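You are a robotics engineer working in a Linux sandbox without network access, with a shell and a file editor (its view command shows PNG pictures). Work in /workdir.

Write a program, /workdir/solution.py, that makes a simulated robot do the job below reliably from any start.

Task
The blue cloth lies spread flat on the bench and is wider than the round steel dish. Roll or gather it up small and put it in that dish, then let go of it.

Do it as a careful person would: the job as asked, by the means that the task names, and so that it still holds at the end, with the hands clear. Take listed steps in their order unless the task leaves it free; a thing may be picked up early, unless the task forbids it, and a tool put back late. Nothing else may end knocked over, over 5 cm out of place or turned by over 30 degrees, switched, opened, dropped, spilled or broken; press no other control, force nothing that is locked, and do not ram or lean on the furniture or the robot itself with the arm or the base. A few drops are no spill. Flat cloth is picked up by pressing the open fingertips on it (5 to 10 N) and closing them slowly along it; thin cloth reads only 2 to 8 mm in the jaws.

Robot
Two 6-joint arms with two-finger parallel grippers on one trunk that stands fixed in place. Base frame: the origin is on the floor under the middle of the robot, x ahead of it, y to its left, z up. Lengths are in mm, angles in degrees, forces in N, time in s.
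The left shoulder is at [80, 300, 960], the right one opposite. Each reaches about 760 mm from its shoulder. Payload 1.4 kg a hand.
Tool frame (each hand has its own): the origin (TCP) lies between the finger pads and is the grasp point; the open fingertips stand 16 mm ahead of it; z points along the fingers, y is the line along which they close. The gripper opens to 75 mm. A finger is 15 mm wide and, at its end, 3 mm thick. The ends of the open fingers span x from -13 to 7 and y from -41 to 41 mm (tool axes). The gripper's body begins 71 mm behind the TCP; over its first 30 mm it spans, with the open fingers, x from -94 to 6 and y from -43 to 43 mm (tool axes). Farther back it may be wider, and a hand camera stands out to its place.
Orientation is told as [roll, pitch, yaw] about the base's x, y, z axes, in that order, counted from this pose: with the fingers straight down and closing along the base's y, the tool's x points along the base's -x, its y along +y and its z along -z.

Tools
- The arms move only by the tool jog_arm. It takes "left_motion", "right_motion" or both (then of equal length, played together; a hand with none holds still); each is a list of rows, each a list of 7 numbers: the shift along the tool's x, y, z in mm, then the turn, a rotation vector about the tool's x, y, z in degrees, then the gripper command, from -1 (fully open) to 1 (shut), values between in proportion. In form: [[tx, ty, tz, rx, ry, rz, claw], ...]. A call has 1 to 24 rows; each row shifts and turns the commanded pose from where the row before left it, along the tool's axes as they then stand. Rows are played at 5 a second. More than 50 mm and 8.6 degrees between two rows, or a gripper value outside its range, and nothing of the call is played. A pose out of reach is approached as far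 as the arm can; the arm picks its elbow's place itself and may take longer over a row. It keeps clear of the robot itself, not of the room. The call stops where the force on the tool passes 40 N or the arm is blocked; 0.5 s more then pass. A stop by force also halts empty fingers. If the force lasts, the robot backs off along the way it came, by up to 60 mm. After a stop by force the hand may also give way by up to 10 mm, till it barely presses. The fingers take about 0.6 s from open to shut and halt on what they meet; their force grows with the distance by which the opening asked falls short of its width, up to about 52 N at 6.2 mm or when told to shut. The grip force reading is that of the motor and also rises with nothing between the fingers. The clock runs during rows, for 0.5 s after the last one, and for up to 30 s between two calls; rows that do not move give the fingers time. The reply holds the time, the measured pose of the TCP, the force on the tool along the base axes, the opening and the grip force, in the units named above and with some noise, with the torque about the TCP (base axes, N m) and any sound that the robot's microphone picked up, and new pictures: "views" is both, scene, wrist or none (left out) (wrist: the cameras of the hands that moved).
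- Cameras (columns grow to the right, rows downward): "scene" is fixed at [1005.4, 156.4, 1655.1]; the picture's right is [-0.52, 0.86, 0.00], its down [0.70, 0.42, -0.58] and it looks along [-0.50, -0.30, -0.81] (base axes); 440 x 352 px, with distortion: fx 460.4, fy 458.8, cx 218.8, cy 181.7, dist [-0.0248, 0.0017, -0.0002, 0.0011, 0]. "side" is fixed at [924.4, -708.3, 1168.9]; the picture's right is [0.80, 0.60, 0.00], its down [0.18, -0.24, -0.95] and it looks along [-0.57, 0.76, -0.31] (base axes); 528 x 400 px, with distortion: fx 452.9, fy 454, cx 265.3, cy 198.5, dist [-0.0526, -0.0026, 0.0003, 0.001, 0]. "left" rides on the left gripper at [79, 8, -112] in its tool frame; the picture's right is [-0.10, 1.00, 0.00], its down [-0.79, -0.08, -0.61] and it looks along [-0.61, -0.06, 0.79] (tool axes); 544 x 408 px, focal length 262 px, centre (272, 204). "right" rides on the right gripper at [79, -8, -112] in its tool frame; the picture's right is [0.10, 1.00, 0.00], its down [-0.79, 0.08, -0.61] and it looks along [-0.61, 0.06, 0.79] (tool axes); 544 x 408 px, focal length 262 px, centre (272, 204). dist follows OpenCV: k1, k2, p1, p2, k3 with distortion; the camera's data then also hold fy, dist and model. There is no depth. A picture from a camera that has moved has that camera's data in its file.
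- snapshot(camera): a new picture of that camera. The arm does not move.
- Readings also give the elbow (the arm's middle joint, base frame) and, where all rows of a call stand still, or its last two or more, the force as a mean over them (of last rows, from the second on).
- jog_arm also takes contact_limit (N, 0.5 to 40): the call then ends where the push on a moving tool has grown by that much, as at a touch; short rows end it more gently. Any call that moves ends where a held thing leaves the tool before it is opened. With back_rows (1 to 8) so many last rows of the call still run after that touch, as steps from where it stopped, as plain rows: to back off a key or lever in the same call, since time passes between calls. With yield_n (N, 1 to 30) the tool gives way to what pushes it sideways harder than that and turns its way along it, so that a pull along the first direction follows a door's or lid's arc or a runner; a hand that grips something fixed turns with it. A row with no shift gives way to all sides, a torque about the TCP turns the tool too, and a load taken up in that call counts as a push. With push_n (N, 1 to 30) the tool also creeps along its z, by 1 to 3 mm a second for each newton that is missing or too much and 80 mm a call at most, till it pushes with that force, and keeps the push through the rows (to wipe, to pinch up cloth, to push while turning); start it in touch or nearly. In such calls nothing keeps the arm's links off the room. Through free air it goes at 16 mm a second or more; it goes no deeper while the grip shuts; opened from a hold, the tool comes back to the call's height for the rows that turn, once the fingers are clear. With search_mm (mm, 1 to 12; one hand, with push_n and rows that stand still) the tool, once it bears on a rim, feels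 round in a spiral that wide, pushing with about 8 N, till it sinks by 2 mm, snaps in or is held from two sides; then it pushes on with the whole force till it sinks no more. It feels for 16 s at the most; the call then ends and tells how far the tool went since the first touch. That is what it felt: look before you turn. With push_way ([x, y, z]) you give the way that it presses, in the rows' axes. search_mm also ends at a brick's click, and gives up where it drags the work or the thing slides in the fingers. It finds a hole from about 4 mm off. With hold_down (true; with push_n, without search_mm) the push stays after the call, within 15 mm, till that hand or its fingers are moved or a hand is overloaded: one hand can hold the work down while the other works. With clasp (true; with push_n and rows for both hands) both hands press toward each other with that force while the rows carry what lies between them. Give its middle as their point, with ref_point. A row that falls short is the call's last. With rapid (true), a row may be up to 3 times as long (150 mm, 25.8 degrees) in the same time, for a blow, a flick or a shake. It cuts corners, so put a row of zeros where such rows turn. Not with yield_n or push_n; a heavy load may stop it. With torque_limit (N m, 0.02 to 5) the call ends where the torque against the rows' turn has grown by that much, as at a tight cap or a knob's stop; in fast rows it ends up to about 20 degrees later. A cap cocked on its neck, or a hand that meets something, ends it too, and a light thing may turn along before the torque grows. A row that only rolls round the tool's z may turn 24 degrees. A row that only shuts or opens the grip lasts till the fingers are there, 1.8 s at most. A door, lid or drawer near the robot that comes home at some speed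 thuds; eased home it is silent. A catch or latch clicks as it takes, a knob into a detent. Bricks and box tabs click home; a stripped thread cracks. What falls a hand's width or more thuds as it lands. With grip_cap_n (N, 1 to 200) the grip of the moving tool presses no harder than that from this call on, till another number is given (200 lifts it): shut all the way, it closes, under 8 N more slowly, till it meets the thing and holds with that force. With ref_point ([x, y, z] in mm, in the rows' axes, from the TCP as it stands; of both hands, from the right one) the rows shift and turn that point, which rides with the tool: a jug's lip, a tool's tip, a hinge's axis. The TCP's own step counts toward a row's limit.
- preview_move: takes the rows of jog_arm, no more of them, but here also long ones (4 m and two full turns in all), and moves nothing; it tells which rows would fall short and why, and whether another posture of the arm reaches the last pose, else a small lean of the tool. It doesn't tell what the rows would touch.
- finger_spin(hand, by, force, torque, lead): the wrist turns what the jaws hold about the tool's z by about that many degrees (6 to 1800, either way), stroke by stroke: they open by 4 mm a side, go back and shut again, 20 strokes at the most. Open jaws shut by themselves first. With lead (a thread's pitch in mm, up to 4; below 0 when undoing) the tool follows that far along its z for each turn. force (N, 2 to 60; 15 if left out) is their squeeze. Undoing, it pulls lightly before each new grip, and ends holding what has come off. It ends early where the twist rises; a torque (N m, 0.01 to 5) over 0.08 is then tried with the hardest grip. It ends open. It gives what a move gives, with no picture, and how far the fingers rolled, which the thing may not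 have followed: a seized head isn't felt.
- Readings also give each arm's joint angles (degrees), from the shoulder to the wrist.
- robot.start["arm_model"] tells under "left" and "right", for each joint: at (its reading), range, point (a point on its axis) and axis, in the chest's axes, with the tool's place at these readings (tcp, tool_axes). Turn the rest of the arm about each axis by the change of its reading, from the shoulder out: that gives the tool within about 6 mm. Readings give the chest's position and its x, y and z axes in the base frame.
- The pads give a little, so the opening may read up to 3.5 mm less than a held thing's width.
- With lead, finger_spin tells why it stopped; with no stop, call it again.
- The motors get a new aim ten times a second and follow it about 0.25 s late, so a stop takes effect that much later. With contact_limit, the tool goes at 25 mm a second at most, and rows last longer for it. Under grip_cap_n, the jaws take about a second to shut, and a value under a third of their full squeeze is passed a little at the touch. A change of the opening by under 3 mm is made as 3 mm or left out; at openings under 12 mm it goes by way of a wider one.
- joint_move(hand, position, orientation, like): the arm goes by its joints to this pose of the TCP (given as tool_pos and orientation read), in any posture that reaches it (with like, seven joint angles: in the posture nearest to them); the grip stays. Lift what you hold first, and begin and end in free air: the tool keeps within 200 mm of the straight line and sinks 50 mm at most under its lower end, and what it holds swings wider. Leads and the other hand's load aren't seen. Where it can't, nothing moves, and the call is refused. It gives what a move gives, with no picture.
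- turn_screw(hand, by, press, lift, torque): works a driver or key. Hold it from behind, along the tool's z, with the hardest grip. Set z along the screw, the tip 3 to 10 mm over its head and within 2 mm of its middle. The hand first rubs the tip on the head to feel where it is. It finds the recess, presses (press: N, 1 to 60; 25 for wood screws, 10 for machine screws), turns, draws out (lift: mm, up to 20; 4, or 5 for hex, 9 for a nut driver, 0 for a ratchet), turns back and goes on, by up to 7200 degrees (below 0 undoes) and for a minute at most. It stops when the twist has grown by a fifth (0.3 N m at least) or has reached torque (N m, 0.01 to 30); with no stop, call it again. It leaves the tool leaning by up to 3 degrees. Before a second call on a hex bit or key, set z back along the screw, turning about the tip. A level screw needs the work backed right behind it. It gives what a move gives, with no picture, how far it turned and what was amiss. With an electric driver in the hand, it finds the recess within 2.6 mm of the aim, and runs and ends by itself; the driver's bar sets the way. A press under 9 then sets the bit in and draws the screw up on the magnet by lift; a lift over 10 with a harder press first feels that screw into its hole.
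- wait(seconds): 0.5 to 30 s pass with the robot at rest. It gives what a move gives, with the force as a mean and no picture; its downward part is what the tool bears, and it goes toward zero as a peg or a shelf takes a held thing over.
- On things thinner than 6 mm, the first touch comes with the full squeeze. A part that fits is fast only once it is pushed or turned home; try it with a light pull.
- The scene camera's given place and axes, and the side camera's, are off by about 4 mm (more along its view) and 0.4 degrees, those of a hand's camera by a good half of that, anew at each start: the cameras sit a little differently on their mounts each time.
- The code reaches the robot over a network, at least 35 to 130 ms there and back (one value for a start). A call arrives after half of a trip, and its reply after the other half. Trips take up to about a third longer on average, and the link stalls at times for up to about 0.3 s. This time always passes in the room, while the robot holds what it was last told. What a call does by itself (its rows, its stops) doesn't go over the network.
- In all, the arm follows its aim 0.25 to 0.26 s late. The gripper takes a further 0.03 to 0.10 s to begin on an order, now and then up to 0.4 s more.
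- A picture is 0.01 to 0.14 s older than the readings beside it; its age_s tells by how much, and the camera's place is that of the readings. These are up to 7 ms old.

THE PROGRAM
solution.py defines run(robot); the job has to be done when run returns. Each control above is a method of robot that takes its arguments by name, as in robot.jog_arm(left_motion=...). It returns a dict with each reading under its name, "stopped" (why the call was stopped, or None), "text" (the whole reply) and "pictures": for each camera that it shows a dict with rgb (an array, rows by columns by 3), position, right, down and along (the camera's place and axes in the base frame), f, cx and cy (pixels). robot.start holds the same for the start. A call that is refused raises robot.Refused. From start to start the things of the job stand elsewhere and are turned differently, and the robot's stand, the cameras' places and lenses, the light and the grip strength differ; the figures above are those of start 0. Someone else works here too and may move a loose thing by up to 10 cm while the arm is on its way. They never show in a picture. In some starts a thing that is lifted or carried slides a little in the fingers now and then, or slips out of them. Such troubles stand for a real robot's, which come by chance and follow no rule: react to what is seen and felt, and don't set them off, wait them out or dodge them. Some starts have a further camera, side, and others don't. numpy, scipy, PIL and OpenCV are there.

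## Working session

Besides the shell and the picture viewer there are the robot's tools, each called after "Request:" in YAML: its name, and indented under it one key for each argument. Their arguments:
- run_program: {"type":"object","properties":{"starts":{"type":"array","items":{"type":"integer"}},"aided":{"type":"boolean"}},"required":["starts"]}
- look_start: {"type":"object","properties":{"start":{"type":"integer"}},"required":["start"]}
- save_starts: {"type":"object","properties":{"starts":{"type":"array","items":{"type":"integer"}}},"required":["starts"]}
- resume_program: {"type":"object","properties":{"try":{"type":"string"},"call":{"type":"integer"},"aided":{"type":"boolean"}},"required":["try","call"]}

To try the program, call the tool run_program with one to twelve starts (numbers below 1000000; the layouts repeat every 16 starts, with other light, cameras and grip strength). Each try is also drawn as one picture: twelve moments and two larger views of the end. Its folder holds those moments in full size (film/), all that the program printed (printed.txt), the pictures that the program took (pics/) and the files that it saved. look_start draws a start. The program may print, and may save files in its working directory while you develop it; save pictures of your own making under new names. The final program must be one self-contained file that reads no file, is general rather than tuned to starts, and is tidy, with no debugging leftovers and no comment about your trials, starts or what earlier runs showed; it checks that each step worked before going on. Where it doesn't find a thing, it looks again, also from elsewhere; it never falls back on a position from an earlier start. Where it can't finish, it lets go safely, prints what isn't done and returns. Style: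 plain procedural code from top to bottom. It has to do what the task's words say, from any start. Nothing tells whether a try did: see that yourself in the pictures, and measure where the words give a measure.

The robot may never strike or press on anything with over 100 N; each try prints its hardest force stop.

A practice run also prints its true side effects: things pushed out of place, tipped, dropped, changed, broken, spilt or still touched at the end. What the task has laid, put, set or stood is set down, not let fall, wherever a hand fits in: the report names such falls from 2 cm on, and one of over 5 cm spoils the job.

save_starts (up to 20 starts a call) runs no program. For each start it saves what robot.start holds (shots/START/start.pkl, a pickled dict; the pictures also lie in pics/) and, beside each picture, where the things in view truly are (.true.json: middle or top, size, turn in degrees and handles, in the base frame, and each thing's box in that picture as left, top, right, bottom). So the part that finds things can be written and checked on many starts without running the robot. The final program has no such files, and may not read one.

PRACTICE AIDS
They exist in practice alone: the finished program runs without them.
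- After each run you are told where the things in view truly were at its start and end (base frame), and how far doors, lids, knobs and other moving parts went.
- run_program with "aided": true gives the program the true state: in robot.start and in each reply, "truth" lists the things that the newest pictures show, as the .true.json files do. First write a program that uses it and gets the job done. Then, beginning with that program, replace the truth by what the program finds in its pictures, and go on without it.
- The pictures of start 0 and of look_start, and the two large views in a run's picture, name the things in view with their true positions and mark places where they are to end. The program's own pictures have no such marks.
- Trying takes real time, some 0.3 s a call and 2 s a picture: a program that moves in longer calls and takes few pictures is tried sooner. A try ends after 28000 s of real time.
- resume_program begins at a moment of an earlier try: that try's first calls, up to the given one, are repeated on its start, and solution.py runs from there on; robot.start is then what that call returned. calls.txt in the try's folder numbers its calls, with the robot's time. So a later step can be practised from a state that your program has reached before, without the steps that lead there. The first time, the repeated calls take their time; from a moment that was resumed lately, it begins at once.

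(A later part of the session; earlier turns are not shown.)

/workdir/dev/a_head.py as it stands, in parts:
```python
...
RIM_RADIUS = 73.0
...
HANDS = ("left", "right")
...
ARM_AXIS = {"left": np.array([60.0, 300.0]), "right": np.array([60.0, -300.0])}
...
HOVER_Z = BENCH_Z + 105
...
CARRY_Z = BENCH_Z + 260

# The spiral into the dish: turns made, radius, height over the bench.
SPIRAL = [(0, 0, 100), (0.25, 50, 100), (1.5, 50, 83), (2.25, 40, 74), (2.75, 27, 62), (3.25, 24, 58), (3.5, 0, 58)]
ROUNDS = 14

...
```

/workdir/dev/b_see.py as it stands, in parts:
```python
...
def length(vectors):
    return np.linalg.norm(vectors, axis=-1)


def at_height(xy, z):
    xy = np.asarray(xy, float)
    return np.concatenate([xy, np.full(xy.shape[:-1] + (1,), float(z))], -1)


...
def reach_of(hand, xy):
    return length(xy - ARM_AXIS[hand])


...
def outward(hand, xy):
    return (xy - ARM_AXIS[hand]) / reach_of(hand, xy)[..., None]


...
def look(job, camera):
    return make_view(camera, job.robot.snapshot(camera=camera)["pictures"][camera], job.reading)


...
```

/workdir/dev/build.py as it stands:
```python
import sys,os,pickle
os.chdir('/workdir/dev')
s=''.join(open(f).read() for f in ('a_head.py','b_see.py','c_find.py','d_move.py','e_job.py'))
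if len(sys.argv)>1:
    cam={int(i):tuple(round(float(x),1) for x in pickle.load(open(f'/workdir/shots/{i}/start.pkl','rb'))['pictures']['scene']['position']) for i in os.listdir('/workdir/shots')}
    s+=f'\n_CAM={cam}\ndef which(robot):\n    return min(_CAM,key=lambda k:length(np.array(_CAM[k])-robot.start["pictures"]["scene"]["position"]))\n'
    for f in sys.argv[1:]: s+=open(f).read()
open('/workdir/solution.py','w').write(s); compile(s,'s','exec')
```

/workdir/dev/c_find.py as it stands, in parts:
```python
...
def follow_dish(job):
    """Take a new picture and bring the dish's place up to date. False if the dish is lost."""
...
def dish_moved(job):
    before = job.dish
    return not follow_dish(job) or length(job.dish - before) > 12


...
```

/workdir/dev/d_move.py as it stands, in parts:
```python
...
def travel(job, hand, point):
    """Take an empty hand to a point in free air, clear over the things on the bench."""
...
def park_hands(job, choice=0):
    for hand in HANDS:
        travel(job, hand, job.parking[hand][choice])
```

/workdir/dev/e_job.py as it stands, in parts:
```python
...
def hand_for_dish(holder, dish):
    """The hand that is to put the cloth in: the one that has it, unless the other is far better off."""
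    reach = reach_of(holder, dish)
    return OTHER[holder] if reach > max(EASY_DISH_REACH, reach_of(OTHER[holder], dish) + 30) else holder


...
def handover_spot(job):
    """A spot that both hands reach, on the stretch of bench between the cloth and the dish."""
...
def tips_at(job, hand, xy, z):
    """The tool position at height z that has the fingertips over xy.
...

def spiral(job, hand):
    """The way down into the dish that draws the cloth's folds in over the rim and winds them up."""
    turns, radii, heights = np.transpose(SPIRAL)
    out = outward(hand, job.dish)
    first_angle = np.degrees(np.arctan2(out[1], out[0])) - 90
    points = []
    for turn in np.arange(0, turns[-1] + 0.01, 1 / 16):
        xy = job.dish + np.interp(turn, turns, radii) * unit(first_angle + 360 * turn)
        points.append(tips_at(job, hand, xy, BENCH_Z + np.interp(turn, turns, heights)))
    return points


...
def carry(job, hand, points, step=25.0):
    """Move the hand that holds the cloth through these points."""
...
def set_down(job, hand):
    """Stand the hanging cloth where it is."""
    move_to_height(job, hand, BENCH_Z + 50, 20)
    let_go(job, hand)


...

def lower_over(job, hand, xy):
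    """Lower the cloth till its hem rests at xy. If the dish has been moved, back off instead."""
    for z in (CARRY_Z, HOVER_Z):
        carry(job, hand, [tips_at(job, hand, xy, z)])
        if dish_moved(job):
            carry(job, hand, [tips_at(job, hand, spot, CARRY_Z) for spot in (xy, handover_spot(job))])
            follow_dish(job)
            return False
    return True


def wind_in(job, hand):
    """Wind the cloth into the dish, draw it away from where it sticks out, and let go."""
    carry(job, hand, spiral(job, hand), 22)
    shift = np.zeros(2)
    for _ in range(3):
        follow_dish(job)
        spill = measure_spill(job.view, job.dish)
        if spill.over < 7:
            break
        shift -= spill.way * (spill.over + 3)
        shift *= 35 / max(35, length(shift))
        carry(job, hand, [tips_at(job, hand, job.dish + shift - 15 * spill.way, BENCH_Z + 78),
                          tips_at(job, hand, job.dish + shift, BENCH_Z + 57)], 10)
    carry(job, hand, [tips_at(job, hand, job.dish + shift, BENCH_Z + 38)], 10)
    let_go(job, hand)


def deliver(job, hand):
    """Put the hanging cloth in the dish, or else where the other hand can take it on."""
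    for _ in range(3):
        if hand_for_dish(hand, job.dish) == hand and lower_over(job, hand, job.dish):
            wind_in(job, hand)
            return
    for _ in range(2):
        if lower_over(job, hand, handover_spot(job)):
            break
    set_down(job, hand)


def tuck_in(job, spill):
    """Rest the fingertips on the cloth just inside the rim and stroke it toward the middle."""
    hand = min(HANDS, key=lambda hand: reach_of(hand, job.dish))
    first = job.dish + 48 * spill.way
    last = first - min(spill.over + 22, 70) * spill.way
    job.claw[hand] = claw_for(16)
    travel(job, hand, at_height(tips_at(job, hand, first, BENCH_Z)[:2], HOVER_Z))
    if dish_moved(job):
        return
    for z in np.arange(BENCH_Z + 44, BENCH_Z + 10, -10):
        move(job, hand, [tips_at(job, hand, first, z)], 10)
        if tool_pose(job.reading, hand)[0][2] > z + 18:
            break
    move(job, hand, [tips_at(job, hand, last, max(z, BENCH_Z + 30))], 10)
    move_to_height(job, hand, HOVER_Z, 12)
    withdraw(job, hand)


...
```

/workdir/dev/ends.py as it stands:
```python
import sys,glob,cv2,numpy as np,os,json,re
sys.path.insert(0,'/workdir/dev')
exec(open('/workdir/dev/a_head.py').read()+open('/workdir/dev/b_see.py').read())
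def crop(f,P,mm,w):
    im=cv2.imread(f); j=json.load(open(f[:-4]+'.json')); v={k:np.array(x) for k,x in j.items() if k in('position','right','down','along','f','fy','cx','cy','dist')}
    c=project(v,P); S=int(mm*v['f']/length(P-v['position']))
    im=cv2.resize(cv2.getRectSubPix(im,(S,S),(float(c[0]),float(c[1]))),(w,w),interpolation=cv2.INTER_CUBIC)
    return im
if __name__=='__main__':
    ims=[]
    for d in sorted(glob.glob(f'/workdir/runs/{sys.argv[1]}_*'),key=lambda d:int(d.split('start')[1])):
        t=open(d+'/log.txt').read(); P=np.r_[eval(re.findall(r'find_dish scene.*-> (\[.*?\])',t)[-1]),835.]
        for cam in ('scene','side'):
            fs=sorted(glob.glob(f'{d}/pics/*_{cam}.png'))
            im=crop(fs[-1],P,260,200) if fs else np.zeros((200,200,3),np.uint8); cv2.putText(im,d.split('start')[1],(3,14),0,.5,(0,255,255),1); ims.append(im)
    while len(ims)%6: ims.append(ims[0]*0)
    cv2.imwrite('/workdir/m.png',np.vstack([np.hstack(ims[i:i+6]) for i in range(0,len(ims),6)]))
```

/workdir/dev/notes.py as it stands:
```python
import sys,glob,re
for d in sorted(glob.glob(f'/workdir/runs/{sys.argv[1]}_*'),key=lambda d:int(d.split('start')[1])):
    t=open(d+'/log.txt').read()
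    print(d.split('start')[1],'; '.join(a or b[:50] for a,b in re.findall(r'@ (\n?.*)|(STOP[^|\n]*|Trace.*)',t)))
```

Request:
run_program:
  starts: [304,305,306,307,308,309,310,311,312,313,314,315]
  aided: true

```text
start 304: the program ran to its end; ended at 79 s after 47 calls; force stops 0; side effects: none; picture: runs/012_start304/film.png
truly, at the start (base frame, mm): microfibre cloth middle [641.0, 191.0, 803.0], its own corners [[526.0, 318.0, 803.0], [512.0, 85.0, 804.0], [748.0, 69.0, 803.0], [762.0, 303.0, 803.0]], 100% lying open; steel parts dish middle [656.0, -201.0, 821.0], turned 5.0 degrees
truly, at the end (base frame, mm): microfibre cloth middle [661.0, -192.0, 838.0], its own corners [[679.0, -208.0, 826.0], [689.0, -265.0, 851.0], [710.0, -170.0, 823.0], [657.0, -149.0, 819.0]], 22% lying open; steel parts dish middle [656.0, -201.0, 821.0], turned 5.0 degrees
truly, parts that move: right bench drawer slides from 0 (shut) to 605 (open) mm: 0 at the start, 0 to 0 on the way, 0 at the end; tester switch slides from 0 (shut) to 22 (open) mm: 0 at the start, 0 to 0 on the way, 0 at the end
The cloth lies gathered in the dish.

start 305: the program ran to its end; ended at 45 s after 27 calls; force stops 0; side effects: none; picture: runs/012_start305/film.png
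truly, at the start (base frame, mm): microfibre cloth middle [646.0, 172.0, 803.0], its own corners [[541.0, 307.0, 803.0], [509.0, 76.0, 804.0], [744.0, 42.0, 803.0], [775.0, 273.0, 803.0]], 100% lying open; steel parts dish middle [589.0, -87.0, 821.0], turned 122.0 degrees
truly, at the end (base frame, mm): microfibre cloth middle [582.0, -89.0, 838.0], its own corners [[575.0, -117.0, 817.0], [607.0, -112.0, 817.0], [606.0, -56.0, 819.0], [544.0, -42.0, 830.0]], 23% lying open; steel parts dish middle [589.0, -87.0, 821.0], turned 122.0 degrees
truly, parts that move: right bench drawer slides from 0 (shut) to 605 (open) mm: 0 at the start, 0 to 0 on the way, 0 at the end; tester switch slides from 0 (shut) to 22 (open) mm: 0 at the start, 0 to 0 on the way, 0 at the end
The cloth lies gathered in the dish.

start 306: the program ran to its end; ended at 45 s after 27 calls; force stops 0; side effects: none; picture: runs/012_start306/film.png
truly, at the start (base frame, mm): microfibre cloth middle [639.0, 238.0, 803.0], its own corners [[520.0, 361.0, 803.0], [515.0, 127.0, 804.0], [752.0, 120.0, 803.0], [756.0, 354.0, 803.0]], 100% lying open; steel parts dish middle [636.0, -20.0, 821.0], turned -17.0 degrees
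truly, at the end (base frame, mm): microfibre cloth middle [635.0, -24.0, 838.0], its own corners [[576.0, -47.0, 837.0], [613.0, -36.0, 817.0], [625.0, -77.0, 817.0], [606.0, 38.0, 834.0]], 24% lying open; steel parts dish middle [636.0, -20.0, 821.0], turned -17.0 degrees
truly, parts that move: right bench drawer slides from 0 (shut) to 605 (open) mm: 0 at the start, 0 to 0 on the way, 0 at the end; tester switch slides from 0 (shut) to 22 (open) mm: 0 at the start, 0 to 0 on the way, 0 at the end
The cloth lies gathered in the dish.

start 307: the program ran to its end; ended at 70 s after 45 calls; force stops 0; side effects: none; picture: runs/012_start307/film.png
truly, at the start (base frame, mm): microfibre cloth middle [700.0, 252.0, 803.0], its own corners [[577.0, 371.0, 803.0], [579.0, 137.0, 804.0], [816.0, 138.0, 803.0], [813.0, 372.0, 803.0]], 100% lying open; steel parts dish middle [716.0, -122.0, 821.0], turned 7.0 degrees
truly, at the end (base frame, mm): microfibre cloth middle [715.0, -124.0, 834.0], its own corners [[644.0, -135.0, 853.0], [692.0, -172.0, 817.0], [774.0, -132.0, 817.0], [656.0, -98.0, 834.0]], 25% lying open; steel parts dish middle [716.0, -122.0, 821.0], turned 7.0 degrees
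truly, parts that move: tester switch slides from 0 (shut) to 22 (open) mm: 0 at the start, 0 to 0 on the way, 0 at the end; right bench drawer slides from 0 (shut) to 605 (open) mm: 0 at the start, 0 to 0 on the way, 0 at the end
The cloth lies gathered in the dish.

start 308: the program ran to its end; ended at 67 s after 40 calls; force stops 0; side effects: none; picture: runs/012_start308/film.png
truly, at the start (base frame, mm): microfibre cloth middle [660.0, 313.0, 803.0], its own corners [[532.0, 427.0, 803.0], [543.0, 193.0, 804.0], [780.0, 203.0, 803.0], [768.0, 437.0, 803.0]], 100% lying open; steel parts dish middle [696.0, 89.0, 821.0], turned 98.0 degrees
truly, at the end (base frame, mm): microfibre cloth middle [712.0, 92.0, 838.0], its own corners [[681.0, 39.0, 817.0], [706.0, 42.0, 816.0], [718.0, 55.0, 818.0], [635.0, 116.0, 840.0]], 25% lying open; steel parts dish middle [696.0, 89.0, 821.0], turned 98.0 degrees
truly, parts that move: right bench drawer slides from 0 (shut) to 605 (open) mm: 0 at the start, 0 to 0 on the way, 0 at the end; tester switch slides from 0 (shut) to 22 (open) mm: 0 at the start, 0 to 0 on the way, 0 at the end
The cloth lies gathered in the dish.

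start 309: the program ran to its end; ended at 76 s after 50 calls; force stops 0; side effects: none; picture: runs/012_start309/film.png
truly, at the start (base frame, mm): microfibre cloth middle [674.0, 231.0, 803.0], its own corners [[560.0, 359.0, 803.0], [545.0, 125.0, 804.0], [781.0, 109.0, 803.0], [796.0, 342.0, 803.0]], 100% lying open; steel parts dish middle [691.0, -75.0, 821.0], turned 8.0 degrees
truly, at the end (base frame, mm): microfibre cloth middle [683.0, -72.0, 836.0], its own corners [[679.0, -88.0, 818.0], [651.0, -138.0, 805.0], [745.0, -124.0, 848.0], [636.0, -82.0, 817.0]], 26% lying open; steel parts dish middle [691.0, -75.0, 821.0], turned 8.0 degrees
truly, parts that move: right bench drawer slides from 0 (shut) to 605 (open) mm: 0 at the start, 0 to 0 on the way, 0 at the end; tester switch slides from 0 (shut) to 22 (open) mm: 0 at the start, 0 to 0 on the way, 0 at the end
The cloth lies gathered in the dish.

start 310: the program ran to its end; ended at 54 s after 29 calls; force stops 0; side effects: none; picture: runs/012_start310/film.png
truly, at the start (base frame, mm): microfibre cloth middle [648.0, 243.0, 803.0], its own corners [[526.0, 363.0, 803.0], [526.0, 129.0, 804.0], [762.0, 127.0, 803.0], [762.0, 361.0, 803.0]], 100% lying open; steel parts dish middle [647.0, 2.0, 821.0], turned 46.0 degrees
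truly, at the end (base frame, mm): microfibre cloth middle [650.0, 0.0, 836.0], its own corners [[578.0, -11.0, 848.0], [658.0, -70.0, 854.0], [681.0, 39.0, 817.0], [594.0, 28.0, 817.0]], 24% lying open; steel parts dish middle [647.0, 2.0, 821.0], turned 46.0 degrees
truly, parts that move: tester switch slides from 0 (shut) to 22 (open) mm: 0 at the start, 0 to 0 on the way, 0 at the end; right bench drawer slides from 0 (shut) to 605 (open) mm: 0 at the start, 0 to 0 on the way, 0 at the end
The cloth lies gathered in the dish.

start 311: the program ran to its end; ended at 55 s after 32 calls; force stops 0; side effects: none; picture: runs/012_start311/film.png
truly, at the start (base frame, mm): microfibre cloth middle [604.0, 340.0, 803.0], its own corners [[471.0, 448.0, 803.0], [494.0, 215.0, 804.0], [729.0, 237.0, 803.0], [706.0, 469.0, 803.0]], 100% lying open; steel parts dish middle [635.0, -15.0, 821.0], turned 19.0 degrees
truly, at the end (base frame, mm): microfibre cloth middle [629.0, -6.0, 837.0], its own corners [[578.0, -7.0, 818.0], [644.0, -77.0, 831.0], [720.0, -35.0, 856.0], [604.0, 39.0, 823.0]], 25% lying open; steel parts dish middle [635.0, -15.0, 821.0], turned 19.0 degrees
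truly, parts that move: tester switch slides from 0 (shut) to 22 (open) mm: 0 at the start, 0 to 0 on the way, 0 at the end; right bench drawer slides from 0 (shut) to 605 (open) mm: 0 at the start, 0 to 0 on the way, 0 at the end
The cloth lies gathered in the dish.

start 312: the program ran to its end; ended at 169 s after 107 calls; force stops 0; side effects: none; picture: runs/012_start312/film.png
truly, at the start (base frame, mm): microfibre cloth middle [603.0, 346.0, 803.0], its own corners [[471.0, 455.0, 803.0], [492.0, 222.0, 804.0], [728.0, 242.0, 803.0], [707.0, 475.0, 803.0]], 100% lying open; steel parts dish middle [621.0, 129.0, 821.0], turned -148.0 degrees
truly, at the end (base frame, mm): microfibre cloth middle [606.0, 136.0, 837.0], its own corners [[572.0, 44.0, 854.0], [665.0, 94.0, 830.0], [645.0, 158.0, 817.0], [582.0, 149.0, 816.0]], 24% lying open; steel parts dish middle [610.0, 127.0, 821.0], turned -131.0 degrees
truly, parts that move: tester switch slides from 0 (shut) to 22 (open) mm: 0 at the start, 0 to 0 on the way, 0 at the end; right bench drawer slides from 0 (shut) to 605 (open) mm: 0 at the start, 0 to 0 on the way, 0 at the end
The cloth lies gathered in the dish.

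start 313: the program ran to its end; ended at 45 s after 27 calls; force stops 0; side effects: none; picture: runs/012_start313/film.png
truly, at the start (base frame, mm): microfibre cloth middle [674.0, 349.0, 803.0], its own corners [[544.0, 461.0, 803.0], [560.0, 228.0, 804.0], [796.0, 242.0, 803.0], [781.0, 475.0, 803.0]], 100% lying open; steel parts dish middle [718.0, 23.0, 821.0], turned -138.0 degrees
truly, at the end (base frame, mm): microfibre cloth middle [712.0, 29.0, 836.0], its own corners [[677.0, 5.0, 817.0], [699.0, -24.0, 827.0], [732.0, 89.0, 854.0], [653.0, 23.0, 835.0]], 23% lying open; steel parts dish middle [718.0, 24.0, 821.0], turned -137.0 degrees
truly, parts that move: right bench drawer slides from 0 (shut) to 605 (open) mm: 0 at the start, 0 to 0 on the way, 0 at the end; tester switch slides from 0 (shut) to 22 (open) mm: 0 at the start, 0 to 0 on the way, 0 at the end
The cloth lies gathered in the dish.

start 314: the program ran to its end; ended at 74 s after 45 calls; force stops 0; side effects: none; picture: runs/012_start314/film.png
truly, at the start (base frame, mm): microfibre cloth middle [660.0, 251.0, 803.0], its own corners [[543.0, 376.0, 803.0], [533.0, 142.0, 804.0], [770.0, 131.0, 803.0], [779.0, 365.0, 803.0]], 100% lying open; steel parts dish middle [669.0, -137.0, 821.0], turned 59.0 degrees
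truly, at the end (base frame, mm): microfibre cloth middle [674.0, -138.0, 839.0], its own corners [[622.0, -102.0, 818.0], [690.0, -146.0, 819.0], [696.0, -151.0, 816.0], [659.0, -78.0, 817.0]], 20% lying open; steel parts dish middle [669.0, -137.0, 821.0], turned 59.0 degrees
truly, parts that move: tester switch slides from 0 (shut) to 22 (open) mm: 0 at the start, 0 to 0 on the way, 0 at the end; right bench drawer slides from 0 (shut) to 605 (open) mm: 0 at the start, 0 to 0 on the way, 0 at the end
The cloth lies gathered in the dish.

start 315: the program ran to its end; ended at 71 s after 41 calls; force stops 0; side effects: none; picture: runs/012_start315/film.png
truly, at the start (base frame, mm): microfibre cloth middle [704.0, 217.0, 803.0], its own corners [[588.0, 343.0, 803.0], [576.0, 110.0, 804.0], [812.0, 95.0, 803.0], [824.0, 329.0, 803.0]], 100% lying open; steel parts dish middle [679.0, -25.0, 821.0], turned -164.0 degrees
truly, at the end (base frame, mm): microfibre cloth middle [691.0, -24.0, 837.0], its own corners [[667.0, 7.0, 817.0], [701.0, -52.0, 817.0], [732.0, 7.0, 826.0], [663.0, 23.0, 819.0]], 23% lying open; steel parts dish middle [679.0, -25.0, 821.0], turned -164.0 degrees
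truly, parts that move: right bench drawer slides from 0 (shut) to 605 (open) mm: 0 at the start, 0 to 0 on the way, 0 at the end; tester switch slides from 0 (shut) to 22 (open) mm: 0 at the start, 0 to 0 on the way, 0 at the end
The cloth lies gathered in the dish.
```

```bash
cd /workdir/dev && python3 notes.py 012 && python3 ends.py 012; cat ../runs/012_start309/log.txt | cut -c1-260
```

```text
304 GO l8; heap; GO r8; h90 r77 R90/78 t80 c22 d0; h74 r69 R74/55 t78 c11 d0; F74 r73 R72/55 t81 c10 d0
305 GO l4; h73 r68 R66/38 t71 c6 d0; F74 r68 R66/38 t74 c7 d0
306 GO l7; h72 r69 R65/36 t74 c1 d0; F72 r70 R65/62 t80 c4 d0
307 GO l7; heap; GO r7; h72 r72 R72/50 t63 c1 d0; F73 r74 R73/53 t69 c2 d0
308 GO l6; h78 r72 R79/59 t69 c7 d0; F84 r75 R80/59 t71 c8 d0; TUCK; F76 r73 R82/63 t81 c16 d0
309 GO l7; heap; GO r5; h82 r66 R85/29 t71 c15 d0; h80 r70 R81/39 t72 c10 d0; h80 r74 R80/21 t71 c8 d0; F79 r75 R80/26 t72 c8 d0
310 GO l6; h89 r74 R80/56 t74 c11 d0; h75 r71 R72/53 t67 c5 d0; F75 r71 R74/50 t67 c3 d0
311 GO l8; h84 r73 R94/60 t73 c13 d0; h80 r74 R90/57 t75 c9 d0; h81 r75 R88/54 t74 c10 d0; F79 r76 R87/56 t73 c10 d0
312 GO l6; h90 r78 R83/41 t61 c8 d0; h83 r78 R83/33 t70 c10 d0; h83 r76 R89/18 t69 c13 d0; F85 r77 R87/15 t74 c9 d0; TUCK; F94 r81 R94/26 t73 c7 d1; TUCK; F96 r81 R95/30 t73 c7 d7; TUCK; F86 r76 R92/47 t74 c8 d11; GO l4; h129 r97 R129/10 t88 c34 d11; h102 r83 R110/23 t96 c21 d11; h103 r84 R109/23 t96 c19 d11; F97 r83 R109/16 t87 c18 d11; TUCK; F84 r78 R91/54 t80 c9 d11
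313 GO l6; h74 r70 R68/41 t67 c8 d1; OOR ['left hand out of reach, approached as far as the arm can: row 1 (row 1: the arm is stretched; short by 0.0 mm and 3.0 degrees)']; F76 r74 R74/52 t69 c7 d1
314 GO l7; heap; GO r10; h76 r65 R62/26 t79 c5 d0; F75 r67 R69/50 t83 c5 d0
315 GO l4; h72 r70 R79/56 t70 c6 d0; F80 r76 R79/58 t79 c5 d0; TUCK; F70 r69 R73/57 t84 c12 d0
  l t2 n7 aim [360, 300, 960] at [361, 300, 965] tilt 20 F [0, 0, 1] gap 75.0/0  | c [674, 231, 803] rel [-17, 306] top 805 open 1.00 r 164/803 171/803 166/804 162/803 own 171/803 166/804 162/803 164/803 dish [691, -75, 821]
  r t5 n11 aim [360, -300, 960] at [358, -299, 963] tilt 20 F [-2, 0, 1] gap 75.0/0  | c [674, 231, 803] rel [-17, 306] top 805 open 1.00 r 164/803 171/803 166/804 162/803 own 171/803 166/804 162/803 164/803 dish [691, -75, 821]
* find_dish scene -> [686, -76]
* find_spread_cloth scene -> cells([670, 230],55204)
* measure_spill scene [686, -76] -> spill(0,<0,r0)
* choose_pinch cells([670, 230],55204) [686, -76] -> (left,[670, 230])
  l t8 n13 aim [655, 232, 865] at [656, 234, 871] tilt 34 F [-4, 0, 1] gap 75.0/0  | c [674, 231, 803] rel [-17, 306] top 805 open 1.00 r 164/803 171/803 166/804 162/803 own 171/803 166/804 162/803 164/803 dish [691, -75, 821]
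* follow_dish dish=[686, -76] -> True
* cloth_moved scene scene -> False
  l t11 n8 aim [655, 232, 778] at [674, 232, 824] tilt 37 F [1, 1, 8] gap 75.0/0  | c [691, 230, 803] rel [0, 305] top 805 open 1.00 r 164/803 169/803 165/804 163/803 own 169/803 165/804 163/803 164/803 dish [691, -75, 821]
  l t14 n9 aim [655, 232, 778] at [682, 231, 824] tilt 39 F [-5, 1, 8] gap 7.5/36  | c [698, 230, 807] rel [7, 305] top 834 open 0.78 r 147/803 144/803 143/804 145/803 own 144/803 143/804 145/803 147/803 dish [691, -75, 821]
  l t16 n12 aim [655, 232, 1060] at [656, 233, 1046] tilt 52 F [9, -1, 2] gap 7.3/36  | c [668, 234, 974] rel [-23, 309] top 1039 open 0.26 r 84/945 81/941 87/975 85/967 own 70/910 69/903 78/911 72/908 dish [691, -75, 821]
* cloth_on_fingers dish=[686, -76] left -> True
* pick_up dish=[686, -76] left [670, 230] -> True
@ GO l7
* handover_spot dish=[686, -76] -> [602, 72]
  l t19 n7 aim [593, 76, 1060] at [592, 78, 1057] tilt 49 F [2, 0, 1] gap 7.3/35  | c [603, 79, 984] rel [-88, 154] top 1050 open 0.26 r 77/948 90/991 84/974 85/954 own 74/924 73/918 75/919 67/917 dish [691, -75, 821]
* follow_dish dish=[686, -76] -> True
  l t21 n7 aim [593, 76, 905] at [594, 77, 910] tilt 33 F [-3, 0, 1] gap 7.3/35  | c [603, 80, 843] rel [-88, 155] top 904 open 0.29 r 89/810 92/803 87/803 86/804 own 92/803 87/803 67/803 64/804 dish [691, -75, 821]
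* follow_dish dish=[686, -76] -> True
* lower_over dish=[686, -76] left [602, 72] -> True
  l t22 n3 aim [593, 76, 850] at [595, 76, 858] tilt 29 F [4, 0, 2] gap 7.3/35  | c [609, 75, 820] rel [-82, 150] top 854 open 0.36 r 90/804 100/803 92/806 89/806 own 100/803 92/806 84/803 69/805 dish [691, -75, 821]
  l t23 n1 aim [593, 76, 850] at [595, 77, 856] tilt 29 F [-4, 1, -1] gap 32.4/0  | c [611, 74, 820] rel [-80, 149] top 858 open 0.37 r 90/804 103/803 95/806 91/806 own 103/803 95/806 86/803 71/805 dish [691, -75, 821]
  l t25 n5 aim [593, 76, 900] at [592, 78, 890] tilt 30 F [-4, 1, -2] gap 32.4/0  | c [611, 74, 823] rel [-80, 149] top 873 open 0.37 r 91/804 103/803 95/806 91/805 own 103/803 95/806 86/803 73/805 dish [691, -75, 821]
  l t27 n7 aim [593, 76, 1000] at [593, 77, 989] tilt 40 F [-2, 0, -3] gap 75.0/0  | c [616, 74, 818] rel [-75, 149] top 861 open 0.42 r 99/808 105/803 99/806 90/806 own 105/803 99/806 87/806 103/809 dish [691, -75, 821]
* cloth_on_fingers dish=[686, -76] left -> False
* set_down dish=[686, -76] left -> None
  l t30 n12 aim [360, 300, 960] at [364, 299, 958] tilt 20 F [4, 0, 1] gap 75.0/0  | c [616, 74, 818] rel [-75, 149] top 861 open 0.42 r 99/808 105/803 99/806 90/806 own 105/803 99/806 87/806 103/809 dish [691, -75, 821]
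* follow_dish dish=[686, -76] -> True
* find_crumpled_cloth scene [686, -76] -> cells([618, 73],18544)
@ heap
* measure_spill scene [686, -76] -> spill(160,<113,r93)
* choose_pinch cells([618, 73],18544) [686, -76] -> (right,[618, 74])
  r t34 n16 aim [610, 68, 905] at [611, 67, 914] tilt 52 F [-2, -2, 1] gap 65.0/0  | c [616, 74, 818] rel [-75, 149] top 861 open 0.42 r 99/808 105/803 99/806 90/806 own 105/803 99/806 87/806 103/809 dish [691, -75, 821]
* follow_dish dish=[686, -76] -> True
* cloth_moved scene scene -> False
  r t36 n7 aim [610, 68, 832] at [609, 67, 837] tilt 48 F [-11, -6, 1] gap 65.0/0  | c [612, 72, 812] rel [-79, 147] top 835 open 0.47 r 103/808 106/803 116/806 89/804 own 106/803 113/805 86/805 106/809 dish [691, -75, 821]
  r t39 n9 aim [610, 68, 832] at [611, 70, 840] tilt 48 F [-4, -3, 0] gap 5.0/57  | c [618, 67, 813] rel [-73, 142] top 836 open 0.44 r 102/808 97/803 120/810 85/803 own 97/803 118/804 85/807 102/809 dish [691, -75, 821]
  r t42 n10 aim [610, 68, 1060] at [611, 68, 1041] tilt 65 F [-5, -4, -5] gap 5.0/57  | c [627, 76, 968] rel [-64, 151] top 1040 open 0.20 r 81/899 80/940 61/955 84/928 own 41/934 77/894 78/883 36/918 dish [691, -75, 821]
* cloth_on_fingers dish=[686, -76] right -> True
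* pick_up dish=[686, -76] right [618, 74] -> True
@ GO r5
  r t44 n7 aim [677, -79, 1060] at [674, -77, 1063] tilt 65 F [-12, -4, -5] gap 4.6/57  | c [691, -74, 992] rel [0, 1] top 1063 open 0.21 r 72/956 65/977 80/951 82/928 own 36/954 73/918 79/912 28/939 dish [691, -75, 821]
* follow_dish dish=[686, -76] -> True
  r t46 n7 aim [677, -79, 905] at [674, -76, 912] tilt 50 F [2, 0, 0] gap 4.6/57  | c [689, -83, 854] rel [-2, -8] top 906 open 0.27 r 78/856 69/850 62/825 87/853 own 29/823 59/803 88/848 13/818 dish [691, -75, 821]
* follow_dish dish=[686, -76] -> True
* lower_over dish=[686, -76] right [686, -76] -> True
  r t59 n57 aim [677, -79, 858] at [680, -76, 857] tilt 48 F [-7, -2, -1] gap 4.6/57  | c [685, -89, 833] rel [-6, -14] top 871 open 0.23 r 75/854 46/844 61/826 85/829 own 26/820 68/803 75/854 56/818 dish [691, -75, 821]
* follow_dish dish=[686, -76] -> True
@ h82 r66 R85/29 t71 c15 d0
* measure_spill scene [686, -76] -> spill(9,<-84,r66)
  r t61 n7 aim [675, -67, 857] at [676, -64, 864] tilt 49 F [-10, -5, 0] gap 4.6/56  | c [682, -81, 835] rel [-9, -6] top 872 open 0.24 r 75/850 56/845 63/830 81/839 own 23/819 72/804 75/850 55/818 dish [691, -75, 821]
* follow_dish dish=[686, -76] -> True
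@ h80 r70 R81/39 t72 c10 d0
* measure_spill scene [686, -76] -> spill(7,<-91,r70)
  r t64 n7 aim [676, -57, 857] at [676, -54, 866] tilt 50 F [-10, -3, 0] gap 4.6/57  | c [683, -74, 835] rel [-8, 1] top 871 open 0.26 r 73/848 65/844 66/836 80/821 own 20/818 77/807 73/848 55/818 dish [691, -75, 821]
* follow_dish dish=[686, -76] -> True
@ h80 r74 R80/21 t71 c8 d0
* measure_spill scene [686, -76] -> spill(7,<-92,r74)
  r t66 n7 aim [676, -47, 857] at [678, -43, 868] tilt 51 F [0, 0, 2] gap 4.6/56  | c [683, -69, 836] rel [-8, 6] top 871 open 0.27 r 72/848 73/850 66/838 84/819 own 18/817 84/812 72/848 53/817 dish [691, -75, 821]
  r t66 n2 aim [676, -47, 838] at [680, -43, 857] tilt 51 F [-14, -5, 2] gap 4.6/57  | c [684, -68, 834] rel [-7, 7] top 869 open 0.27 r 72/848 71/848 66/838 86/822 own 18/817 86/815 72/848 53/818 dish [691, -75, 821]
  r t68 n1 aim [676, -47, 838] at [682, -41, 860] tilt 51 F [0, 0, 0] gap 25.6/0  | c [685, -70, 834] rel [-6, 5] top 870 open 0.26 r 73/848 70/850 66/838 82/823 own 17/817 81/809 73/848 52/817 dish [691, -75, 821]
  r t70 n6 aim [676, -47, 900] at [675, -47, 890] tilt 52 F [9, 4, -1] gap 25.6/0  | c [683, -72, 836] rel [-8, 3] top 872 open 0.26 r 72/848 70/849 67/838 80/826 own 17/818 75/805 72/848 55/817 dish [691, -75, 821]
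  r t72 n7 aim [676, -47, 1000] at [676, -45, 988] tilt 59 F [9, 3, 0] gap 74.8/0  | c [683, -72, 836] rel [-8, 3] top 872 open 0.26 r 72/848 70/849 67/838 80/826 own 17/818 74/805 72/848 55/817 dish [691, -75, 821]
* cloth_on_fingers dish=[686, -76] right -> False
* wind_in dish=[686, -76] right -> None
  r t76 n14 aim [360, -300, 960] at [362, -296, 959] tilt 20 F [5, 2, 1] gap 74.8/0  | c [683, -72, 836] rel [-8, 3] top 872 open 0.26 r 72/848 70/849 67/838 80/826 own 17/818 74/805 72/848 55/817 dish [691, -75, 821]
* follow_dish dish=[686, -76] -> True
* find_crumpled_cloth scene [686, -76] -> cells([683, -84],13736)
@ F79 r75 R80/26 t72 c8 d0
* measure_spill scene [686, -76] -> spill(6,<-130,r75)
The cloth lies gathered in the dish.
```

View /workdir/m.png

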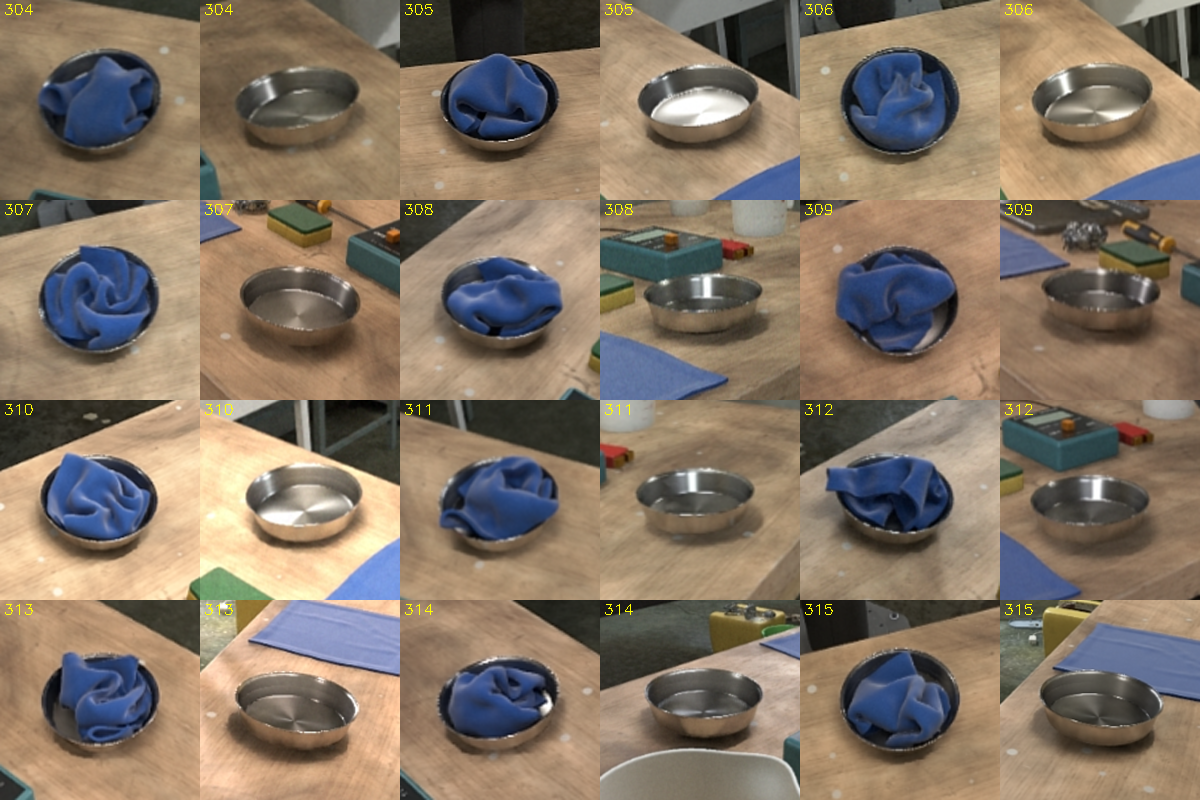

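```bash
cd /workdir/dev && python3 - <<'EOF'
import re
a=open('a_head.py').read()
a=a.replace('''# The spiral into the dish: turns made, radius, height over the bench.
SPIRAL = [(0, 0, 100), (0.25, 50, 100), (1.5, 50, 83), (2.25, 40, 74), (2.75, 27, 62), (3.25, 24, 58), (3.5, 0, 58)]
''','''# The spiral into the dish, as (turns made, radius, height over the bench). Its upper part draws
# the hanging corners in over the rim; its lower part winds the cloth up.
UPPER_SPIRAL = [(0, 0, 215), (0.25, 55, 205), (3.25, 55, 103)]
LOWER_SPIRAL = [(3.25, 55, 103), (4.5, 50, 83), (5.25, 40, 74), (5.75, 27, 62), (6.25, 24, 58), (6.5, 0, 58)]
''')
open('a_head.py','w').write(a)
e=open('e_job.py').read()
e=e.replace('''def spiral(job, hand):
    """The way down into the dish that draws the cloth's folds in over the rim and winds them up."""
    turns, radii, heights = np.transpose(SPIRAL)
''','''def spiral(job, hand, shape):
    """The tool positions along a part of the spiral into the dish."""
    turns, radii, heights = np.transpose(shape)
''').replace("np.arange(0, turns[-1] + 0.01, 1 / 16)","np.arange(turns[0], turns[-1] + 0.01, 1 / 16)")
old=e[e.index('def lower_over'):e.index('def wind_in')]
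e=e.replace(old,'''def lower_over(job, hand, xy, way_down):
    """Bring the cloth over xy and lower it by this way. If the dish has been moved, back off instead."""
    for points in ([tips_at(job, hand, xy, CARRY_Z)], way_down):
        carry(job, hand, points)
        if dish_moved(job):
            carry(job, hand, [tips_at(job, hand, spot, CARRY_Z) for spot in (xy, handover_spot(job))])
            follow_dish(job)
            return False
    return True


''')
e=e.replace("carry(job, hand, spiral(job, hand), 22)","carry(job, hand, spiral(job, hand, LOWER_SPIRAL))")
old=e[e.index('def deliver'):e.index('def tuck_in')]
e=e.replace(old,'''def deliver(job, hand):
    """Put the hanging cloth in the dish, or else where the other hand can take it on."""
    for _ in range(3):
        if hand_for_dish(hand, job.dish) != hand:
            break
        if lower_over(job, hand, job.dish, spiral(job, hand, UPPER_SPIRAL)):
            wind_in(job, hand)
            return
    for _ in range(2):
        spot = handover_spot(job)
        if lower_over(job, hand, spot, [tips_at(job, hand, spot, HOVER_Z)]):
            break
    set_down(job, hand)


''')
open('e_job.py','w').write(e)
open('x3.py','w').write('''

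_survey=survey; _bank=[]
def _keep(v): return {k:v[k] for k in ('rgb','position','right','down','along','f','fy','cx','cy','dist') if k in v}
def survey(job):
    cells=_survey(job)
    if job.cloth_state=="set down" and length(cells.mean(0)-job.dish)<RIM_RADIUS:
        rec=dict(dish=job.dish,scene=(_keep(job.view),{k:v for k,v in job.reading.items() if k!='pictures'}),cells=cells)
        for hand in HANDS:
            travel(job,hand,at_height(ARM_AXIS[hand]+min(520,reach_of(hand,job.dish)-150)*outward(hand,job.dish),1020))
            rec[hand]=(_keep(look(job,hand)),{k:v for k,v in job.reading.items() if k!='pictures'})
            park_hands(job)
        _bank.append(rec); pickle.dump(_bank,open('insp.pkl','wb'))
    return cells
''')
EOF
python3 build.py x3.py log.py && python3 -W ignore mock.py 9 && sed -n 15,26p /tmp/mk/log.txt | cut -c1-150
```

```text
* cloth_on_fingers dish=[720, 12] right -> False
@ GO l4
  l t17 n14 aim [711, 16, 1060] at [711, 16, 1060] tilt 80 F [-1, 1, 0] gap 4.0/0 
* follow_dish dish=[720, 12] -> True
  l t30 n56 aim [739, 4, 903] at [739, 4, 903] tilt 78 F [-1, 1, 0] gap 4.0/0 
* follow_dish dish=[720, 12] -> True
* lower_over dish=[720, 12] left [720, 12] ([711, 16, 1015],[711, 2, 1012],[721, -9, 1010]) -> True
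  l t42 n54 aim [711, 16, 858] at [711, 16, 858] tilt 63 F [-1, 1, 0] gap 4.0/0 
* follow_dish dish=[720, 12] -> True
@ h73 r0
* measure_spill scene [720, 12] -> spill(0,<0,r0)
  l t43 n3 aim [711, 16, 838] at [711, 16, 838] tilt 63 F [-1, 1, 0] gap 4.0/0 
  l t44 n1 aim [711, 16, 838] at [711, 16, 838] tilt 63 F [-1, 1, 0] gap 26.0/0 
```

Request:
run_program:
  starts: [309,312,316,317,318,319,320,323,325,328,330,332]
  aided: true

```text
start 309: the program ran to its end; ended at 95 s after 55 calls; force stops 0; side effects: none; picture: runs/013_start309/film.png
truly, at the start (base frame, mm): microfibre cloth middle [674.0, 231.0, 803.0], its own corners [[560.0, 359.0, 803.0], [545.0, 125.0, 804.0], [781.0, 109.0, 803.0], [796.0, 342.0, 803.0]], 100% lying open; steel parts dish middle [691.0, -75.0, 821.0], turned 8.0 degrees
truly, at the end (base frame, mm): microfibre cloth middle [704.0, -76.0, 842.0], its own corners [[744.0, -58.0, 817.0], [653.0, -134.0, 847.0], [717.0, -128.0, 817.0], [751.0, -88.0, 821.0]], 24% lying open; steel parts dish middle [691.0, -75.0, 821.0], turned 8.0 degrees
truly, parts that move: right bench drawer slides from 0 (shut) to 605 (open) mm: 0 at the start, 0 to 0 on the way, 0 at the end; tester switch slides from 0 (shut) to 22 (open) mm: 0 at the start, 0 to 0 on the way, 0 at the end
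The cloth lies gathered in the dish.

start 312: the program ran to its end; ended at 80 s after 39 calls; force stops 0; side effects: none; picture: runs/013_start312/film.png
truly, at the start (base frame, mm): microfibre cloth middle [603.0, 346.0, 803.0], its own corners [[471.0, 455.0, 803.0], [492.0, 222.0, 804.0], [728.0, 242.0, 803.0], [707.0, 475.0, 803.0]], 100% lying open; steel parts dish middle [621.0, 129.0, 821.0], turned -148.0 degrees
truly, at the end (base frame, mm): microfibre cloth middle [628.0, 121.0, 836.0], its own corners [[558.0, 150.0, 836.0], [580.0, 55.0, 860.0], [620.0, 132.0, 817.0], [590.0, 179.0, 816.0]], 26% lying open; steel parts dish middle [621.0, 129.0, 821.0], turned -148.0 degrees
truly, parts that move: tester switch slides from 0 (shut) to 22 (open) mm: 0 at the start, 0 to 0 on the way, 0 at the end; right bench drawer slides from 0 (shut) to 605 (open) mm: 0 at the start, 0 to 0 on the way, 0 at the end
The cloth lies gathered in the dish.

start 316: the program ran to its end; ended at 103 s after 55 calls; force stops 0; side effects: none; picture: runs/013_start316/film.png
truly, at the start (base frame, mm): microfibre cloth middle [696.0, 229.0, 803.0], its own corners [[580.0, 355.0, 803.0], [569.0, 121.0, 804.0], [805.0, 109.0, 803.0], [816.0, 342.0, 803.0]], 100% lying open; steel parts dish middle [683.0, -90.0, 821.0], turned 6.0 degrees
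truly, at the end (base frame, mm): microfibre cloth middle [676.0, -99.0, 839.0], its own corners [[657.0, -148.0, 829.0], [693.0, -147.0, 816.0], [732.0, -85.0, 822.0], [638.0, -50.0, 817.0]], 24% lying open; steel parts dish middle [683.0, -90.0, 821.0], turned 6.0 degrees
truly, parts that move: tester switch slides from 0 (shut) to 22 (open) mm: 0 at the start, 0 to 0 on the way, 0 at the end; right bench drawer slides from 0 (shut) to 605 (open) mm: 0 at the start, 0 to 0 on the way, 0 at the end
The cloth lies gathered in the dish.

start 317: the program ran to its end; ended at 149 s after 98 calls; force stops 0; side effects: none; picture: runs/013_start317/film.png
truly, at the start (base frame, mm): microfibre cloth middle [597.0, 261.0, 803.0], its own corners [[468.0, 373.0, 803.0], [483.0, 140.0, 804.0], [719.0, 153.0, 803.0], [704.0, 386.0, 803.0]], 100% lying open; steel parts dish middle [612.0, -142.0, 821.0], turned -74.0 degrees
truly, at the end (base frame, mm): microfibre cloth middle [613.0, -125.0, 840.0], its own corners [[623.0, -159.0, 817.0], [573.0, -203.0, 849.0], [601.0, -162.0, 818.0], [640.0, -150.0, 817.0]], 23% lying open; steel parts dish middle [612.0, -142.0, 821.0], turned -74.0 degrees
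truly, parts that move: right bench drawer slides from 0 (shut) to 605 (open) mm: 0 at the start, 0 to 0 on the way, 0 at the end; tester switch slides from 0 (shut) to 22 (open) mm: 0 at the start, 0 to 0 on the way, 0 at the end
The cloth lies gathered in the dish.

start 318: the program ran to its end; ended at 69 s after 36 calls; force stops 0; side effects: none; picture: runs/013_start318/film.png
truly, at the start (base frame, mm): microfibre cloth middle [704.0, 223.0, 803.0], its own corners [[591.0, 352.0, 803.0], [574.0, 119.0, 804.0], [810.0, 100.0, 803.0], [827.0, 333.0, 803.0]], 100% lying open; steel parts dish middle [622.0, -75.0, 821.0], turned 24.0 degrees
truly, at the end (base frame, mm): microfibre cloth middle [621.0, -72.0, 839.0], its own corners [[610.0, -135.0, 820.0], [631.0, -166.0, 840.0], [684.0, -73.0, 822.0], [621.0, -83.0, 816.0]], 24% lying open; steel parts dish middle [622.0, -75.0, 821.0], turned 24.0 degrees
truly, parts that move: right bench drawer slides from 0 (shut) to 605 (open) mm: 0 at the start, 0 to 0 on the way, 0 at the end; tester switch slides from 0 (shut) to 22 (open) mm: 0 at the start, 0 to 0 on the way, 0 at the end
The cloth lies gathered in the dish.

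start 319: the program ran to its end; ended at 67 s after 35 calls; force stops 0; side effects: none; picture: runs/013_start319/film.png
truly, at the start (base frame, mm): microfibre cloth middle [618.0, 337.0, 803.0], its own corners [[488.0, 448.0, 803.0], [505.0, 215.0, 804.0], [741.0, 231.0, 803.0], [724.0, 464.0, 803.0]], 100% lying open; steel parts dish middle [625.0, 132.0, 821.0], turned 163.0 degrees
truly, at the end (base frame, mm): microfibre cloth middle [622.0, 126.0, 837.0], its own corners [[583.0, 83.0, 840.0], [650.0, 85.0, 817.0], [687.0, 113.0, 830.0], [635.0, 126.0, 817.0]], 21% lying open; steel parts dish middle [625.0, 132.0, 821.0], turned 163.0 degrees
truly, parts that move: tester switch slides from 0 (shut) to 22 (open) mm: 0 at the start, 0 to 0 on the way, 0 at the end; right bench drawer slides from 0 (shut) to 605 (open) mm: 0 at the start, 0 to 0 on the way, 0 at the end
The cloth lies gathered in the dish.

start 320: the program ran to its end; ended at 234 s after 142 calls; force stops 0; side effects: none; picture: runs/013_start320/film.png
truly, at the start (base frame, mm): microfibre cloth middle [641.0, 191.0, 803.0], its own corners [[526.0, 318.0, 803.0], [512.0, 85.0, 804.0], [748.0, 69.0, 803.0], [762.0, 303.0, 803.0]], 100% lying open; steel parts dish middle [656.0, -201.0, 821.0], turned 5.0 degrees
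truly, at the end (base frame, mm): microfibre cloth middle [648.0, -197.0, 837.0], its own corners [[640.0, -237.0, 817.0], [635.0, -245.0, 817.0], [640.0, -194.0, 827.0], [600.0, -183.0, 816.0]], 22% lying open; steel parts dish middle [639.0, -186.0, 821.0], turned 32.0 degrees
truly, parts that move: right bench drawer slides from 0 (shut) to 605 (open) mm: 0 at the start, 0 to 0 on the way, 0 at the end; tester switch slides from 0 (shut) to 22 (open) mm: 0 at the start, 0 to 0 on the way, 0 at the end
The cloth lies gathered in the dish.

start 323: the program ran to its end; ended at 98 s after 58 calls; force stops 0; side effects: none; picture: runs/013_start323/film.png
truly, at the start (base frame, mm): microfibre cloth middle [700.0, 252.0, 803.0], its own corners [[577.0, 371.0, 803.0], [579.0, 137.0, 804.0], [816.0, 138.0, 803.0], [813.0, 372.0, 803.0]], 100% lying open; steel parts dish middle [716.0, -122.0, 821.0], turned 7.0 degrees
truly, at the end (base frame, mm): microfibre cloth middle [720.0, -134.0, 835.0], its own corners [[643.0, -136.0, 846.0], [659.0, -154.0, 853.0], [684.0, -176.0, 825.0], [706.0, -57.0, 871.0]], 25% lying open; steel parts dish middle [716.0, -122.0, 821.0], turned 7.0 degrees
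truly, parts that move: right bench drawer slides from 0 (shut) to 605 (open) mm: 0 at the start, 0 to 0 on the way, 0 at the end; tester switch slides from 0 (shut) to 22 (open) mm: 0 at the start, 0 to 0 on the way, 0 at the end
The cloth lies gathered in the dish.

start 325: the program ran to its end; ended at 89 s after 53 calls; force stops 0; side effects: none; picture: runs/013_start325/film.png
truly, at the start (base frame, mm): microfibre cloth middle [674.0, 231.0, 803.0], its own corners [[560.0, 358.0, 803.0], [545.0, 125.0, 804.0], [781.0, 108.0, 803.0], [796.0, 342.0, 803.0]], 100% lying open; steel parts dish middle [691.0, -75.0, 821.0], turned 8.0 degrees
truly, at the end (base frame, mm): microfibre cloth middle [692.0, -71.0, 836.0], its own corners [[652.0, -130.0, 844.0], [737.0, -111.0, 817.0], [757.0, -61.0, 843.0], [653.0, -39.0, 817.0]], 24% lying open; steel parts dish middle [691.0, -75.0, 821.0], turned 8.0 degrees
truly, parts that move: right bench drawer slides from 0 (shut) to 605 (open) mm: 0 at the start, 0 to 0 on the way, 0 at the end; tester switch slides from 0 (shut) to 22 (open) mm: 0 at the start, 0 to 0 on the way, 0 at the end
The cloth lies gathered in the dish.

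start 328: the program ran to its end; ended at 66 s after 35 calls; force stops 0; side effects: none; picture: runs/013_start328/film.png
truly, at the start (base frame, mm): microfibre cloth middle [603.0, 346.0, 803.0], its own corners [[471.0, 455.0, 803.0], [492.0, 222.0, 804.0], [728.0, 242.0, 803.0], [707.0, 475.0, 803.0]], 100% lying open; steel parts dish middle [621.0, 129.0, 821.0], turned -148.0 degrees
truly, at the end (base frame, mm): microfibre cloth middle [613.0, 125.0, 839.0], its own corners [[562.0, 96.0, 836.0], [618.0, 71.0, 817.0], [655.0, 65.0, 850.0], [622.0, 120.0, 816.0]], 23% lying open; steel parts dish middle [621.0, 129.0, 821.0], turned -148.0 degrees
truly, parts that move: tester switch slides from 0 (shut) to 22 (open) mm: 0 at the start, 0 to 0 on the way, 0 at the end; right bench drawer slides from 0 (shut) to 605 (open) mm: 0 at the start, 0 to 0 on the way, 0 at the end
The cloth lies gathered in the dish.

start 330: the program ran to its end; ended at 88 s after 53 calls; force stops 0; side effects: none; picture: runs/013_start330/film.png
truly, at the start (base frame, mm): microfibre cloth middle [660.0, 251.0, 803.0], its own corners [[543.0, 376.0, 803.0], [533.0, 142.0, 804.0], [770.0, 131.0, 803.0], [779.0, 364.0, 803.0]], 100% lying open; steel parts dish middle [669.0, -137.0, 821.0], turned 59.0 degrees
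truly, at the end (base frame, mm): microfibre cloth middle [673.0, -131.0, 838.0], its own corners [[608.0, -149.0, 826.0], [667.0, -175.0, 817.0], [684.0, -132.0, 821.0], [651.0, -100.0, 816.0]], 23% lying open; steel parts dish middle [669.0, -137.0, 821.0], turned 59.0 degrees
truly, parts that move: tester switch slides from 0 (shut) to 22 (open) mm: 0 at the start, 0 to 0 on the way, 0 at the end; right bench drawer slides from 0 (shut) to 605 (open) mm: 0 at the start, 0 to 0 on the way, 0 at the end
The cloth lies gathered in the dish.

start 332: the program ran to its end; ended at 91 s after 53 calls; force stops 0; side effects: none; picture: runs/013_start332/film.png
truly, at the start (base frame, mm): microfibre cloth middle [696.0, 229.0, 803.0], its own corners [[580.0, 355.0, 803.0], [569.0, 121.0, 804.0], [805.0, 108.0, 803.0], [816.0, 342.0, 803.0]], 100% lying open; steel parts dish middle [683.0, -90.0, 821.0], turned 6.0 degrees
truly, at the end (base frame, mm): microfibre cloth middle [678.0, -95.0, 838.0], its own corners [[684.0, -134.0, 817.0], [622.0, -157.0, 809.0], [703.0, -40.0, 817.0], [633.0, -74.0, 819.0]], 23% lying open; steel parts dish middle [683.0, -90.0, 821.0], turned 6.0 degrees
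truly, parts that move: tester switch slides from 0 (shut) to 22 (open) mm: 0 at the start, 0 to 0 on the way, 0 at the end; right bench drawer slides from 0 (shut) to 605 (open) mm: 0 at the start, 0 to 0 on the way, 0 at the end
The cloth lies gathered in the dish.
```

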